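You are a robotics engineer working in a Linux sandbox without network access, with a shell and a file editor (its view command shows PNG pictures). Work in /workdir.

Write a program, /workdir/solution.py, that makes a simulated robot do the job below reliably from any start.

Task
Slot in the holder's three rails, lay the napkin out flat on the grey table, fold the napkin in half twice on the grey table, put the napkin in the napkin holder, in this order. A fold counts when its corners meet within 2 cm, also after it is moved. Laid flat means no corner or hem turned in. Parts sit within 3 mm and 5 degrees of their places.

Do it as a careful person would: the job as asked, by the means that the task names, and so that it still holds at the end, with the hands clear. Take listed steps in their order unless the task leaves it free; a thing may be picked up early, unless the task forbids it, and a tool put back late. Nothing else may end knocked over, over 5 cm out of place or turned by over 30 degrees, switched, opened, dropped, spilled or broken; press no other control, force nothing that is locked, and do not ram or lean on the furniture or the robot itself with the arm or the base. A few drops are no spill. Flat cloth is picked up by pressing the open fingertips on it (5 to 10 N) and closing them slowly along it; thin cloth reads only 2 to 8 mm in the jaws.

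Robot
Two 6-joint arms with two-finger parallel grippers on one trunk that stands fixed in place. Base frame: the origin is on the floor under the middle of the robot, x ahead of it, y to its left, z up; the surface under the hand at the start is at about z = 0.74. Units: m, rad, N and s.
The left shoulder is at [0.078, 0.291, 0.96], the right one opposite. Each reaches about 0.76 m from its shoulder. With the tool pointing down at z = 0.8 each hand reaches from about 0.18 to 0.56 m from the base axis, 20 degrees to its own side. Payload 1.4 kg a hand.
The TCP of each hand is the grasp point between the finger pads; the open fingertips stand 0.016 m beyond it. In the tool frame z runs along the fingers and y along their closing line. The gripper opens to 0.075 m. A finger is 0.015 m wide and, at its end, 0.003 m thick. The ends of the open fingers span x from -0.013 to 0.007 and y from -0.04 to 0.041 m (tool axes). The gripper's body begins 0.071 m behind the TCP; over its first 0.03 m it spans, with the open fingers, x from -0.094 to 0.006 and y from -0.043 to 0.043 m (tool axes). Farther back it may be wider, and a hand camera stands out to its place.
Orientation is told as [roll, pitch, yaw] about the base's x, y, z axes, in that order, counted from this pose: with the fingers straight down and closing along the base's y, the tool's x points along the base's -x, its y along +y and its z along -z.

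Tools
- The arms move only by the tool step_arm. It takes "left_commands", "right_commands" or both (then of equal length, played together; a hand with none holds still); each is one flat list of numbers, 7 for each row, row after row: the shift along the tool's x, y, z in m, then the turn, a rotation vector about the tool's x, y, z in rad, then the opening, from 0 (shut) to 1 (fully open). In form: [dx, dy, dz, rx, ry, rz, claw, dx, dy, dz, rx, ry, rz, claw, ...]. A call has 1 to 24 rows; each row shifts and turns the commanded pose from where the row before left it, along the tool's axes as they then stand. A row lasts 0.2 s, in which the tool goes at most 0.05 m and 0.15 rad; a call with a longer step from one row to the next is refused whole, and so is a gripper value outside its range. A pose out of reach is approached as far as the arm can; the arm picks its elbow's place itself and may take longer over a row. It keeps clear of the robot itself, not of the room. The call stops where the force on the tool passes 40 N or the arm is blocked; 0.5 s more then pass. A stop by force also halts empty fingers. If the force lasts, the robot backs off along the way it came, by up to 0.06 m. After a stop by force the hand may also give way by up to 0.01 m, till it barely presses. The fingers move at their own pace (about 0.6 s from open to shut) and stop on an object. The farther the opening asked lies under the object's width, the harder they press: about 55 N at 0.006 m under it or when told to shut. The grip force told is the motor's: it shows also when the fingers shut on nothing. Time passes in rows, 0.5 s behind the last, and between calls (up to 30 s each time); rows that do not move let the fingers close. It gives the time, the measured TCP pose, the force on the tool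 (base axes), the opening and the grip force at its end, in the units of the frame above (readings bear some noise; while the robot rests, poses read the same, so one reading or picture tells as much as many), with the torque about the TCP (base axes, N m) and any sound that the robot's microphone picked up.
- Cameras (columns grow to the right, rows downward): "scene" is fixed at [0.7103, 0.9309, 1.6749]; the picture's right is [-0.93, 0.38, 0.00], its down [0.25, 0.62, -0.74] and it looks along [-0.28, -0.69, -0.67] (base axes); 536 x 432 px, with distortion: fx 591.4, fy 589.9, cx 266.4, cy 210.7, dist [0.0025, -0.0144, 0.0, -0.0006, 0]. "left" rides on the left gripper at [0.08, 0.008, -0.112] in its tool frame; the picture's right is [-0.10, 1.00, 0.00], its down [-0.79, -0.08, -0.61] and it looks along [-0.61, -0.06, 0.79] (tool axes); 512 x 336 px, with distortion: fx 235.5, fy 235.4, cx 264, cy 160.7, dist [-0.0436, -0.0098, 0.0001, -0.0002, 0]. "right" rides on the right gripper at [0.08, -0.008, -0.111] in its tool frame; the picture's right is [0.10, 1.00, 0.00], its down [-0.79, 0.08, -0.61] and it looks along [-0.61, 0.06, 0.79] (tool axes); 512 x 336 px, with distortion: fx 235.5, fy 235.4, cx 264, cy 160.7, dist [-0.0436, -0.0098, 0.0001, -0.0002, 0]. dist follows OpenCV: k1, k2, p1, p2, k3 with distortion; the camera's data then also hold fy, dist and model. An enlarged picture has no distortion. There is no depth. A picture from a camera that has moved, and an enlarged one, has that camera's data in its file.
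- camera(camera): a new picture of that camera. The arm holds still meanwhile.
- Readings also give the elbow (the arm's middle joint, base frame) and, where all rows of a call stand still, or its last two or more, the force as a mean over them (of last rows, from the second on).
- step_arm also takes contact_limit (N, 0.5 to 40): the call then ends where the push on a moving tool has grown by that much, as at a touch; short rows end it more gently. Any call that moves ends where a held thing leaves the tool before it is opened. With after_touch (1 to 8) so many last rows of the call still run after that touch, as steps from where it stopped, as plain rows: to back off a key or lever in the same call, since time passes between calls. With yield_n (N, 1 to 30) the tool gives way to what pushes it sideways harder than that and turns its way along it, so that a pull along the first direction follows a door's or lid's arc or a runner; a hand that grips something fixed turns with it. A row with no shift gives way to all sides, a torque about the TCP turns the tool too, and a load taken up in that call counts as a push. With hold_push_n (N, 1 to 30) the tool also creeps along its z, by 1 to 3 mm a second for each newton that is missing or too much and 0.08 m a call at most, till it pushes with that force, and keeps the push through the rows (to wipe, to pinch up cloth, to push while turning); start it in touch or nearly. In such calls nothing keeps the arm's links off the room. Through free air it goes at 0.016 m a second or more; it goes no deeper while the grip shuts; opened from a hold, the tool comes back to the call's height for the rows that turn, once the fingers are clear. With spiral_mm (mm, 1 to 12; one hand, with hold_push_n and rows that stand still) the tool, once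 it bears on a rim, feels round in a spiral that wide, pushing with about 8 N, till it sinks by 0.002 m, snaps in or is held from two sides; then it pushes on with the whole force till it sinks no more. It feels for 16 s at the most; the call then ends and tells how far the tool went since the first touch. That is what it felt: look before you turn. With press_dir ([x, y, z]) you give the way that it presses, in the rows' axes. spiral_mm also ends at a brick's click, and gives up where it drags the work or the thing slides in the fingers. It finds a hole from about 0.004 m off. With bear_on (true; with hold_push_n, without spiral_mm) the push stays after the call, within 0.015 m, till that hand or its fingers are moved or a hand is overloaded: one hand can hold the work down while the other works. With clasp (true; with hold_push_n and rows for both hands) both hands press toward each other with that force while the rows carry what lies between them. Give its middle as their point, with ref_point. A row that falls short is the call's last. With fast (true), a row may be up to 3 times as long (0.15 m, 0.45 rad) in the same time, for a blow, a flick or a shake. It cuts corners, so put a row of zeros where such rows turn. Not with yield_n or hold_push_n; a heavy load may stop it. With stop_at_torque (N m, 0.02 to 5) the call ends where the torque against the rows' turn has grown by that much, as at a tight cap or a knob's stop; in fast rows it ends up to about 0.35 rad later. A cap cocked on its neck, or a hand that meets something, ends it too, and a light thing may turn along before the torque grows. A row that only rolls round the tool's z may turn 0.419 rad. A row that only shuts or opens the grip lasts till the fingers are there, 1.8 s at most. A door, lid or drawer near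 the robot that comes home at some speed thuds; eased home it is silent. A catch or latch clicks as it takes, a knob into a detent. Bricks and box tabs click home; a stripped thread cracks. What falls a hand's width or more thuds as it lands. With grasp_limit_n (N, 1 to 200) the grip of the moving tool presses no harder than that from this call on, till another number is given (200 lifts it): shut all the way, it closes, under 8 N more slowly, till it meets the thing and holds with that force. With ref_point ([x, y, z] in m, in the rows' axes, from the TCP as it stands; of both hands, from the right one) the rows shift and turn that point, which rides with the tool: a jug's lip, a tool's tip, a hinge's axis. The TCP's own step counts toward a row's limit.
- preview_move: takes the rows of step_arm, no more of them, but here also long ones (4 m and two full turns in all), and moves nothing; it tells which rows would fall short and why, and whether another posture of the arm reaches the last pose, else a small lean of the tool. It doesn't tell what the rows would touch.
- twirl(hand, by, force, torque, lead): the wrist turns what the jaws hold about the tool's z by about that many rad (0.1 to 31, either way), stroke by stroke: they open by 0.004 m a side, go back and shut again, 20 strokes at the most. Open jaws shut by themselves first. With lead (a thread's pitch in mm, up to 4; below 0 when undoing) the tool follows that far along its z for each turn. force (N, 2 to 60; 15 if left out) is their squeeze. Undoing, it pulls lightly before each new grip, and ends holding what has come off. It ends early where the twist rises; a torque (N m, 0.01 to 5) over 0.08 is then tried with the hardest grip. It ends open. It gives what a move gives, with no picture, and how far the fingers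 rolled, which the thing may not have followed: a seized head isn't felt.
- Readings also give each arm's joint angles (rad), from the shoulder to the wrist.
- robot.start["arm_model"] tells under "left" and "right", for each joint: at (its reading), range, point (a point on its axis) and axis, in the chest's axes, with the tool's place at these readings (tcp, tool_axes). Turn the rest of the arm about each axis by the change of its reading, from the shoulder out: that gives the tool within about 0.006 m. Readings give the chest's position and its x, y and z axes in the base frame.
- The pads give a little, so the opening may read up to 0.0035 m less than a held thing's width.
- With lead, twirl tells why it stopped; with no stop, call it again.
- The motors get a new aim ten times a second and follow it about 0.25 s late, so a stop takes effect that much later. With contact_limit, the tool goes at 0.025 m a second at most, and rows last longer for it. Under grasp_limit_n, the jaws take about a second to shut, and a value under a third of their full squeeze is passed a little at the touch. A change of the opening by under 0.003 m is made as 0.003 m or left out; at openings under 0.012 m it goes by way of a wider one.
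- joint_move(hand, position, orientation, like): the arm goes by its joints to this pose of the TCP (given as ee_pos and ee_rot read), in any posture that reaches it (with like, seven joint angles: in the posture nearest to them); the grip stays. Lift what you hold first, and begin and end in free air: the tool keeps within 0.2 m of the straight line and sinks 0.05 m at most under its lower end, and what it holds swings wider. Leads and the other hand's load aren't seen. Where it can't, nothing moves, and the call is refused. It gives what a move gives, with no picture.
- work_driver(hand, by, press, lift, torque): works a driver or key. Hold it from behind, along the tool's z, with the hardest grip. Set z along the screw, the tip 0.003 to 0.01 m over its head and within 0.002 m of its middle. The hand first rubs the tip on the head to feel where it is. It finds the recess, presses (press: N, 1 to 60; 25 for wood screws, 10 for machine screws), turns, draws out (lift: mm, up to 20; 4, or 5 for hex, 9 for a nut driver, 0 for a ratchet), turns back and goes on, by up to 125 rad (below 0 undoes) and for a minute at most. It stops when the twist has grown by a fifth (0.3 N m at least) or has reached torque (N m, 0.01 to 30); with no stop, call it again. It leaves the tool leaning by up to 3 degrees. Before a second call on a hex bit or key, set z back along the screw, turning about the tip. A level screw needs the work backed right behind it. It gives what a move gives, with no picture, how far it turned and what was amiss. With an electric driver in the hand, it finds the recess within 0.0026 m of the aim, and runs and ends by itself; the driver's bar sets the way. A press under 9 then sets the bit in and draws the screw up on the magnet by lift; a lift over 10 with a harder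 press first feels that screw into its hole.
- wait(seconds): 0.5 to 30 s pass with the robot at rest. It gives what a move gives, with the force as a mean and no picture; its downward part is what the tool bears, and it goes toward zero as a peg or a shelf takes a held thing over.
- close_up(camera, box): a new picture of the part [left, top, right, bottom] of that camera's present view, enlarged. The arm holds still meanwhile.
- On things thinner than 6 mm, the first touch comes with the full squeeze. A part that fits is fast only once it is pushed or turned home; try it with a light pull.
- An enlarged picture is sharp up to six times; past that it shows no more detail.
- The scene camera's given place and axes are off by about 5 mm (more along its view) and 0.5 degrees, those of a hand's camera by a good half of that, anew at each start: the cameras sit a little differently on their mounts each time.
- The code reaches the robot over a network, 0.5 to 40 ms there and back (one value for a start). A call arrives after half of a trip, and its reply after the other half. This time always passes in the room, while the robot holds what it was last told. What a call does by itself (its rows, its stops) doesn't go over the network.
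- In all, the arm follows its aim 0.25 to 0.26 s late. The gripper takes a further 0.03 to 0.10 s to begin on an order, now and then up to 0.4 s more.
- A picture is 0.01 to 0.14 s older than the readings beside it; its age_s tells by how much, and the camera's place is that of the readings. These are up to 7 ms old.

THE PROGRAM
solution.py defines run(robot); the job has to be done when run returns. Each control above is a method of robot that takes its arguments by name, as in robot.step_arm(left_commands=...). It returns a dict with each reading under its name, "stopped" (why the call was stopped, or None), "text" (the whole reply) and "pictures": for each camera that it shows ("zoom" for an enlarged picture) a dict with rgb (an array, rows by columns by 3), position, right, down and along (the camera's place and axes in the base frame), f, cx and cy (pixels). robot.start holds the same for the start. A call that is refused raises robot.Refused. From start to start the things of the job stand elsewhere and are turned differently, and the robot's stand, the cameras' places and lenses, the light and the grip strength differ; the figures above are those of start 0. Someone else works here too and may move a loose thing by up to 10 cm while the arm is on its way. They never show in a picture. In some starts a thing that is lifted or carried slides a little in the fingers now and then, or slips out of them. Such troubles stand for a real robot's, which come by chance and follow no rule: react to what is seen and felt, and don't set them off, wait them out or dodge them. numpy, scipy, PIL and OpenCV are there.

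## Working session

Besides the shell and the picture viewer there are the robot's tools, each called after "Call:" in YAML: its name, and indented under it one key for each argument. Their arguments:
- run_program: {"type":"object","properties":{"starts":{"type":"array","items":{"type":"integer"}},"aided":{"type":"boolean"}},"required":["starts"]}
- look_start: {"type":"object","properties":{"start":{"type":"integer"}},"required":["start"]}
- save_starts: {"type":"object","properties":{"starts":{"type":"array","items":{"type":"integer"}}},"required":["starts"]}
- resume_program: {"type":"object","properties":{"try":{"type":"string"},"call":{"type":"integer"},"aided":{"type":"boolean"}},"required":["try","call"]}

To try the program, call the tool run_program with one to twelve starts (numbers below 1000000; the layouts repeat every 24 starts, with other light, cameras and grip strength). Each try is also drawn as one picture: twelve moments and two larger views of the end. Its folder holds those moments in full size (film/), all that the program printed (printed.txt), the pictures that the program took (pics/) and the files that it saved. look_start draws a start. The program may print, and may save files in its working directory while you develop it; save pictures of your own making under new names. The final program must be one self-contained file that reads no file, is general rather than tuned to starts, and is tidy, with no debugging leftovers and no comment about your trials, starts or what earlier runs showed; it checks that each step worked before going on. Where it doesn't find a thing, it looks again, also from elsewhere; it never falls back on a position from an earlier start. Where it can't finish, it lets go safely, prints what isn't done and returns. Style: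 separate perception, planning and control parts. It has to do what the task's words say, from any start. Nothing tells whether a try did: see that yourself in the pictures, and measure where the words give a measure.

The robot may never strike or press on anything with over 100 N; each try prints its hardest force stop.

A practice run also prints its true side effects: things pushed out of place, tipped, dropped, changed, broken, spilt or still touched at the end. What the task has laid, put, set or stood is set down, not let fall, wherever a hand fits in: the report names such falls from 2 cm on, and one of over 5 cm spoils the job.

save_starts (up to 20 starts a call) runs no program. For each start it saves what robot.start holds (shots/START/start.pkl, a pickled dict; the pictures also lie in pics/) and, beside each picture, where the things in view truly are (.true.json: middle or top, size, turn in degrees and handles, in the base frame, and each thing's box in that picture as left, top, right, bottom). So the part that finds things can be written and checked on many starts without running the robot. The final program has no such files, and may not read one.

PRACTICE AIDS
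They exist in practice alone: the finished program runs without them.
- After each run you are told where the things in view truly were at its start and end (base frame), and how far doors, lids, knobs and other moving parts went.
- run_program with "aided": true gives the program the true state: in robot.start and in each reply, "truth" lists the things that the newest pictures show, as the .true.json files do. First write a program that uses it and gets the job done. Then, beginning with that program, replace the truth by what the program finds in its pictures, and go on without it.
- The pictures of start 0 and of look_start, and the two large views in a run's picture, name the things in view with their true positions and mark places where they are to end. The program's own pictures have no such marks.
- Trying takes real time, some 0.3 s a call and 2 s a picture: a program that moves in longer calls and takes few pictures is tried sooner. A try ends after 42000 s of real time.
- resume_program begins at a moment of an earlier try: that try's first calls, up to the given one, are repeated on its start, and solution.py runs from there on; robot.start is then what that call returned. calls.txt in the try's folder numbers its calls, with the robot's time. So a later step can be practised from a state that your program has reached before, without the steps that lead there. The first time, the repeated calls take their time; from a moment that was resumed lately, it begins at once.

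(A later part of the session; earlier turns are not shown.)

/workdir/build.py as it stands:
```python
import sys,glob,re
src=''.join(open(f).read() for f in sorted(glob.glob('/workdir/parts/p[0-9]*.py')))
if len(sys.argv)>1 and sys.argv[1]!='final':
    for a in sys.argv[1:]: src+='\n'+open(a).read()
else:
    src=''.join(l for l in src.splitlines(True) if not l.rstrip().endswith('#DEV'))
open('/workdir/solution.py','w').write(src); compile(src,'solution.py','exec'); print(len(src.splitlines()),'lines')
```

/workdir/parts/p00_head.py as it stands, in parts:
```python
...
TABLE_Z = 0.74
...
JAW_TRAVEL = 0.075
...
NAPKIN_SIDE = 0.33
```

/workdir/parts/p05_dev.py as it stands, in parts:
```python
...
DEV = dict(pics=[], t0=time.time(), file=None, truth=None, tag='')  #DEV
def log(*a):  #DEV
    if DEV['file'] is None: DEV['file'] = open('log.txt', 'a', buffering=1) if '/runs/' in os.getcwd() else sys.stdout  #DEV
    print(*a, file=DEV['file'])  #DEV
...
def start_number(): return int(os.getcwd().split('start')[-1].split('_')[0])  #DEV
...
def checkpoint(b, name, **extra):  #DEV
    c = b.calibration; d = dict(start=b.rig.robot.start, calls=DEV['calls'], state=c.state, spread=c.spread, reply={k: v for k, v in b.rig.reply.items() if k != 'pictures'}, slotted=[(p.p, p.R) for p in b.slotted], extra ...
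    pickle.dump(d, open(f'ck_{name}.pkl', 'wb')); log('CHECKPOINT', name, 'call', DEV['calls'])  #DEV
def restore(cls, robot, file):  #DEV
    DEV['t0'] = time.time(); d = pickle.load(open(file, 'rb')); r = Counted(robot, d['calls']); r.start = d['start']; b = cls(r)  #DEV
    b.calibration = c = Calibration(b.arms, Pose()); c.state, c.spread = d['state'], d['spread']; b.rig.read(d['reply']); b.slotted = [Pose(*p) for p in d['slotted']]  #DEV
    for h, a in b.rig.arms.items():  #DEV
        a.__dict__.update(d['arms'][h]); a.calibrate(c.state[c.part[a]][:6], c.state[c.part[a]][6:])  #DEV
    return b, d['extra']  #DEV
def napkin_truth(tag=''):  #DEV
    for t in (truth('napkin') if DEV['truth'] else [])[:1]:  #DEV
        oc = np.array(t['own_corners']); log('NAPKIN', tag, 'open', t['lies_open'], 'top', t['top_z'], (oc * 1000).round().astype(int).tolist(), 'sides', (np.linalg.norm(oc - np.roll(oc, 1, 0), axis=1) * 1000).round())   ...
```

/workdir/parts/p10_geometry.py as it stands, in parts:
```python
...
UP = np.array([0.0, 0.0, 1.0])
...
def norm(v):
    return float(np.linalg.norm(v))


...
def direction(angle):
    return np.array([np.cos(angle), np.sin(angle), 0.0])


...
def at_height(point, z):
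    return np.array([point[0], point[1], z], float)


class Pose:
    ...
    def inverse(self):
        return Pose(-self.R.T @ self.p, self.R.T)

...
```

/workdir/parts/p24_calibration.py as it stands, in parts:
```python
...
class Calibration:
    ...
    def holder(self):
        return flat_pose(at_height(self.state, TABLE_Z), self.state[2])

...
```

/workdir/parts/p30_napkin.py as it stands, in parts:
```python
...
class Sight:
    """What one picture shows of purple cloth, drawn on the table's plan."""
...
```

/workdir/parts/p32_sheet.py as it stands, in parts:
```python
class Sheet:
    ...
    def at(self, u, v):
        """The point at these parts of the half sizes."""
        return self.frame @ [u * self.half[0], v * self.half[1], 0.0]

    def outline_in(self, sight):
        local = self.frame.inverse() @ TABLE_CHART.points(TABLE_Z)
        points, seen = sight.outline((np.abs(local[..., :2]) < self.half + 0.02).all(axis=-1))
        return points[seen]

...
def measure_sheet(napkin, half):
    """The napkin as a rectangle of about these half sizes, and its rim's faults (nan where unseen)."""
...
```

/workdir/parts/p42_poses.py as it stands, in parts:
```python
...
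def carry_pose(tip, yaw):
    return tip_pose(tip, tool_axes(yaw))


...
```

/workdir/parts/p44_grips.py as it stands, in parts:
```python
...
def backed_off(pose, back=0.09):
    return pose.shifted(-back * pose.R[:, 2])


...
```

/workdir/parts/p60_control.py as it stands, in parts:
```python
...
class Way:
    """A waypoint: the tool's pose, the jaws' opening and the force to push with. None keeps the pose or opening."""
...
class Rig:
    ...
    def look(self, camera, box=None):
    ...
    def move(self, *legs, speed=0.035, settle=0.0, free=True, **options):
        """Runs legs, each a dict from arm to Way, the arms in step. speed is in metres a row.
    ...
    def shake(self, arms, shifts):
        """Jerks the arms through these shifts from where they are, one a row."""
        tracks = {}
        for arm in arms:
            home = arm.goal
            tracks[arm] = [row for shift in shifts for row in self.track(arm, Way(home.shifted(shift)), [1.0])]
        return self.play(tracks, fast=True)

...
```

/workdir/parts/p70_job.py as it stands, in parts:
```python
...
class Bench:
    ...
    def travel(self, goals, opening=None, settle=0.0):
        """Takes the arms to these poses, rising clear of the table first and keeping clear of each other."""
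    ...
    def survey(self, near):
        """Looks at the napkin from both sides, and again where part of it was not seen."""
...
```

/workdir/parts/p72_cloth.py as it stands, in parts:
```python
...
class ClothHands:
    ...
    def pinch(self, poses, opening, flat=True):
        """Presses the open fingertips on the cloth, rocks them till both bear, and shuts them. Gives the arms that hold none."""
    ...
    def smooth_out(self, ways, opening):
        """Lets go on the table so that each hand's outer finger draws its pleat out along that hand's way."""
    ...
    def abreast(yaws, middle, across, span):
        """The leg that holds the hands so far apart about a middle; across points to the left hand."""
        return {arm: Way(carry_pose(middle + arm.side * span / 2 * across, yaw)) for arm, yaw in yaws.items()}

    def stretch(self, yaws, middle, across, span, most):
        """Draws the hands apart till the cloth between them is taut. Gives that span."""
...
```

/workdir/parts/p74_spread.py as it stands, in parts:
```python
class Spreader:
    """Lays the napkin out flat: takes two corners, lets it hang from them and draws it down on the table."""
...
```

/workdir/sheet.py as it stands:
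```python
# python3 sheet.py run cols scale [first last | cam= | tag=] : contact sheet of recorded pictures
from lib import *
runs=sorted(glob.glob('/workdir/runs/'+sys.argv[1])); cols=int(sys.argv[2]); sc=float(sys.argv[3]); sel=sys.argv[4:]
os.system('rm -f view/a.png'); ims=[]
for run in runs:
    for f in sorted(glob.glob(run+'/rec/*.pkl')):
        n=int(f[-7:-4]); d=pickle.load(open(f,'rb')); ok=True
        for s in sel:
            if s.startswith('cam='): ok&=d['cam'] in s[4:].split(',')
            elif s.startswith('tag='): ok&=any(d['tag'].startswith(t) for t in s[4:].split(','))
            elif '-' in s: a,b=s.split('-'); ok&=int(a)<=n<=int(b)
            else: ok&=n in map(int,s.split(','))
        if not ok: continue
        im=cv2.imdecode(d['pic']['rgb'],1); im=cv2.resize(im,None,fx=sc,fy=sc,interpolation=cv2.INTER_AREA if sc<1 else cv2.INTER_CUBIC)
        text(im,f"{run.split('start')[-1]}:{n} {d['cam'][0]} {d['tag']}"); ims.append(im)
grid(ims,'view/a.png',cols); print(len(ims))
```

View /workdir/view/a.png

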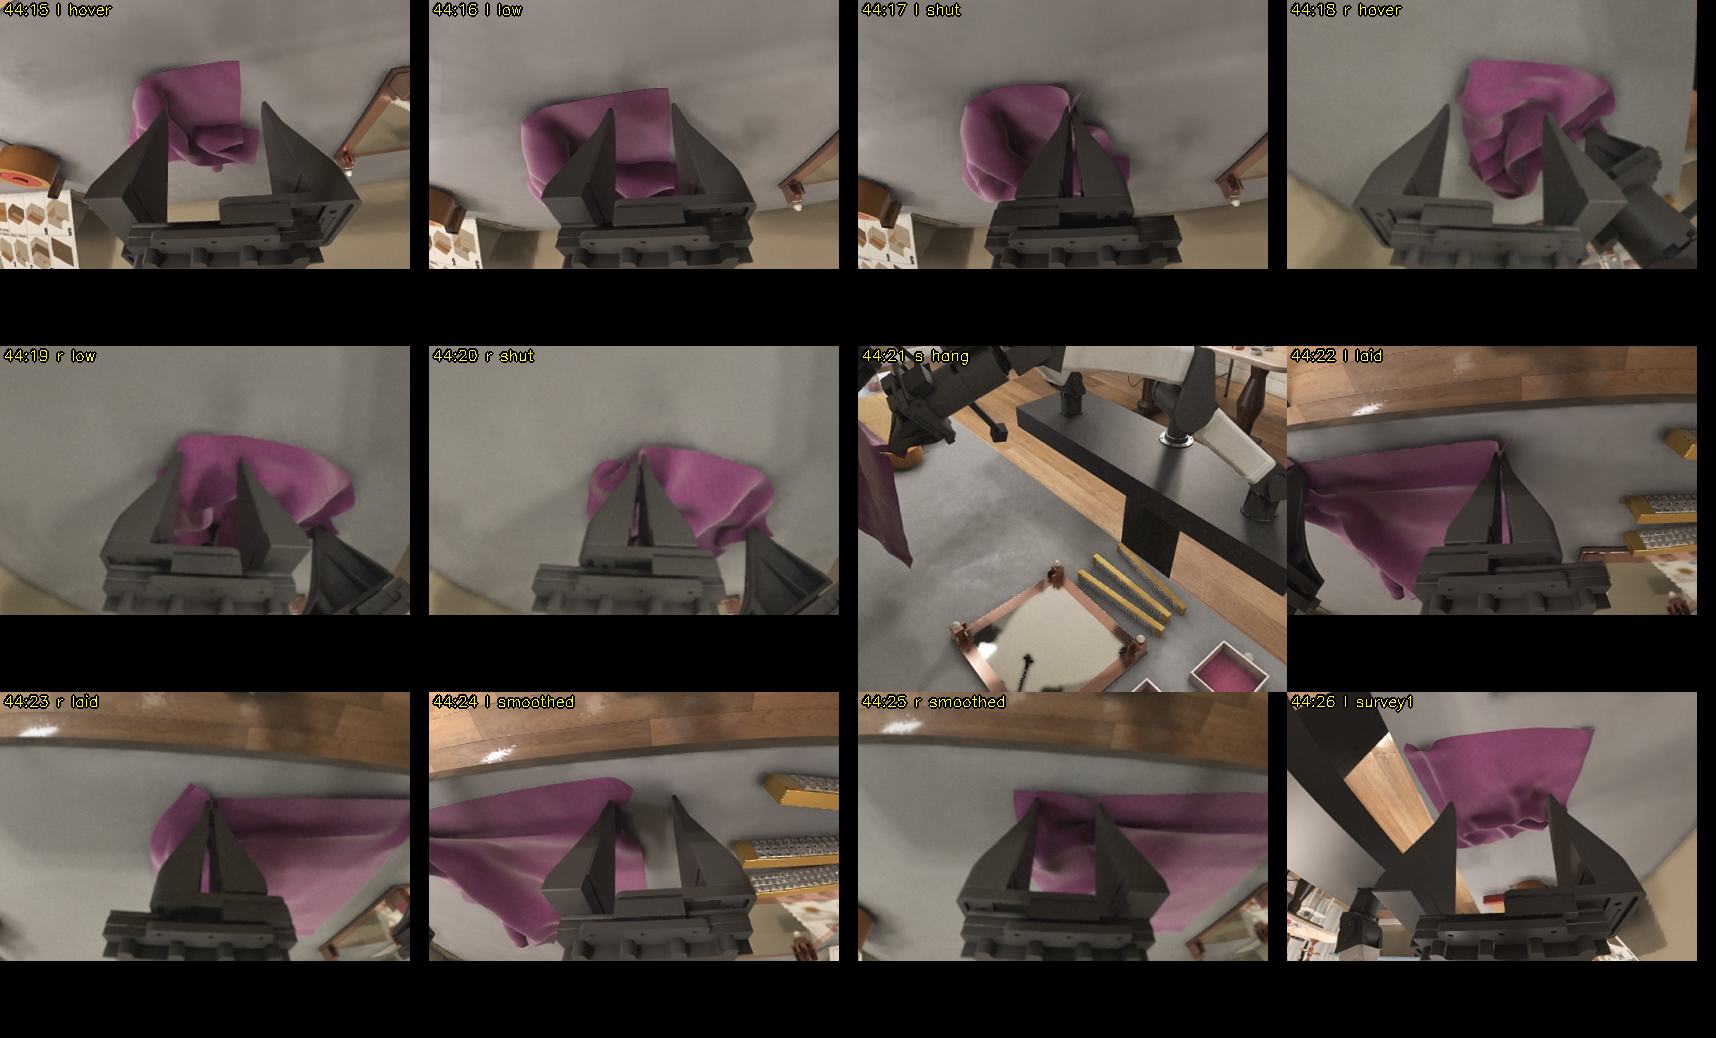

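```bash
cd /workdir
cat > exp.py <<'E'
def run(robot):
    DEV['limit']=900; k=start_number(); ck={24:'r2',30:'r3'}[k]
    b,ex=restore(Bench,robot,f'/workdir/runs/017_start{k}/ck_{ck}.pkl'); rig=b.rig; sp=Spreader(b); hands=sp.hands
    DEV['tag']='survey0'; n=b.survey(ex['near']); napkin_truth('begin')
    X=direction(0); across=direction(np.pi/2); yaws={a:-a.side*np.pi/2 for a in b.arms}
    sheet,faults=measure_sheet(n,[NAPKIN_SIDE/2]*2)
    pt={a:sheet.at(-1,a.side)+.033*sheet.frame.R[:,0]-a.side*.014*sheet.frame.R[:,1] for a in b.arms}
    b.travel({a:backed_off(carry_pose(pt[a],yaws[a])) for a in b.arms},JAW_TRAVEL); DEV['tag']='hover'
    poses={}
    for a in b.arms:
        s=Sight(rig.look(a.name)); p=sheet.outline_in(s); p=p[np.linalg.norm(p-pt[a],axis=1)<.13]; loc=sheet.frame.inverse()@p
        ex_=np.median(loc[(np.abs(loc[:,1])<sheet.half[1]-.04)&(loc[:,0]<-sheet.half[0]+.03),0]); ey=np.median(loc[(loc[:,0]>-sheet.half[0]+.04)&(np.abs(loc[:,1])>sheet.half[1]-.03),1])
        q=sheet.frame@[ex_+.033,ey-a.side*.014,0]; log('shift',q-pt[a]); poses[a]=carry_pose(q,yaws[a]+sheet.frame.yaw)
    log('failed',hands.pinch(poses,.056))
    span=(rig.left.tip-rig.right.tip)[1]-.01
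    top=np.array([.64,b.holder.p[1]-.33,TABLE_Z+.37])
    rig.move({a:Way(carry_pose(at_height(a.tip,TABLE_Z+.13)+.05*X,yaws[a])) for a in b.arms},hands.abreast(yaws,top,across,span),speed=.03)
    span=hands.stretch(yaws,top,across,span,.4); rig.move(hands.abreast(yaws,top,across,span))
    def see(t):
        DEV['tag']=t; v=rig.look('scene'); napkin_truth(t); rig.look('left'); log('widths',rig.left.width,rig.right.width)
    see('hang'); checkpoint(b,'hang',top=top,span=span)
    rig.shake(b.arms,[-.06*X,-.06*X,0*X,0*X]*2); rig.robot.wait(seconds=1.0); see('shaken')
    end=np.array([.31,top[1],TABLE_Z+.012]); low=end+.012*UP+.015*X
    rig.move(*[hands.abreast(yaws,top+part*(low-top),across,span) for part in np.linspace(.2,1,5)],hands.abreast(yaws,end,across,span),speed=.025,free=False)
    checkpoint(b,'low')
    hands.smooth_out({a:-X for a in b.arms},.056)
    DEV['tag']='survey1'; n=b.survey(end+.15*X); napkin_truth('end'); checkpoint(b,'end',near=n.centre)
E
python3 build.py exp.py
```

```text
1466 lines
```

Call:
resume_program:
  try: "017_start24"
  call: 102
  aided: true

```text
start 24: the program ran to its end; ended at 199 s after 40 calls; force stops 0; side effects: none; picture: runs/020_start24/film.png
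truly, at the start (base frame, m): rhinestone rail middle [0.286, 0.281, 0.752], turned -99.0 degrees; rhinestone rail middle [0.338, 0.253, 0.752], turned 87.0 degrees; rhinestone rail middle [0.372, 0.257, 0.752], turned -89.0 degrees; napkin middle [0.458, -0.135, 0.755], its own corners [[0.472, -0.083, 0.741], [0.554, -0.101, 0.756], [0.523, -0.224, 0.741], [0.333, -0.131, 0.741]], 37% lying open; grey table top [0.595, -0.02, 0.74], turned -90.0 degrees; napkin holder top [0.54, 0.255, 0.748], turned -90.0 degrees; napkin holder middle [0.54, 0.255, 0.766], turned -90.0 degrees; little drawer middle [0.344, 0.505, 0.755], turned -90.0 degrees; little drawer middle [0.499, 0.465, 0.755], turned -90.0 degrees
truly, at the end (base frame, m): rhinestone rail middle [0.286, 0.281, 0.752], turned -99.0 degrees; rhinestone rail middle [0.338, 0.253, 0.752], turned 87.0 degrees; rhinestone rail middle [0.372, 0.257, 0.752], turned -89.0 degrees; napkin middle [0.411, -0.069, 0.741], its own corners [[0.241, 0.097, 0.743], [0.566, 0.093, 0.753], [0.576, -0.228, 0.749], [0.277, -0.232, 0.741]], 98% lying open; grey table top [0.595, -0.02, 0.74], turned -90.0 degrees; napkin holder top [0.54, 0.255, 0.748], turned -90.0 degrees; napkin holder middle [0.54, 0.255, 0.766], turned -90.0 degrees; red tape gun middle [0.449, -0.526, 0.769], turned 10.0 degrees; little drawer middle [0.499, 0.465, 0.755], turned -90.0 degrees
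```

```bash
cd /workdir && for d in runs/020*; do echo == $d; grep -E "NAPKIN|shift|stretch|failed|widths|FAILED|SHORT|ROUTE|TEXT|Error|CHECK" $d/log.txt | cut -c1-200 | head -60; done; python3 sheet.py '020*' 4 0.8 2-40
```

```text
== runs/020_start24
NAPKIN begin open 0.87 top 0.754 [[360, 77, 741], [624, 71, 741], [624, -245, 742], [371, -234, 741]] sides [311. 264. 316. 253.]
shift [0.0018 0.0029 0.    ]
shift [-0.0002  0.0019  0.    ]
  widths {'left': 0.0018, 'right': 0.0014} 0.056
failed []
  stretch 0.312 reached 0.313 0.0018 0.0014
  stretch 0.332 reached 0.319 0.0018 0.0014
NAPKIN hang open 0.12 top 1.131 [[642, 92, 1087], [676, 77, 845], [652, -237, 836], [635, -232, 1121]] sides [326. 245. 315. 286.]
widths 0.0018 0.0014
CHECKPOINT hang call 126
NAPKIN shaken open 0.11 top 1.113 [[645, 97, 1075], [673, 90, 830], [648, -227, 816], [638, -230, 1102]] sides [328. 247. 318. 286.]
widths 0.0018 0.0014
CHECKPOINT low call 131
NAPKIN end open 0.98 top 0.756 [[241, 97, 743], [566, 93, 753], [576, -228, 749], [277, -232, 741]] sides [331. 325. 321. 299.]
CHECKPOINT end call 142
16
```

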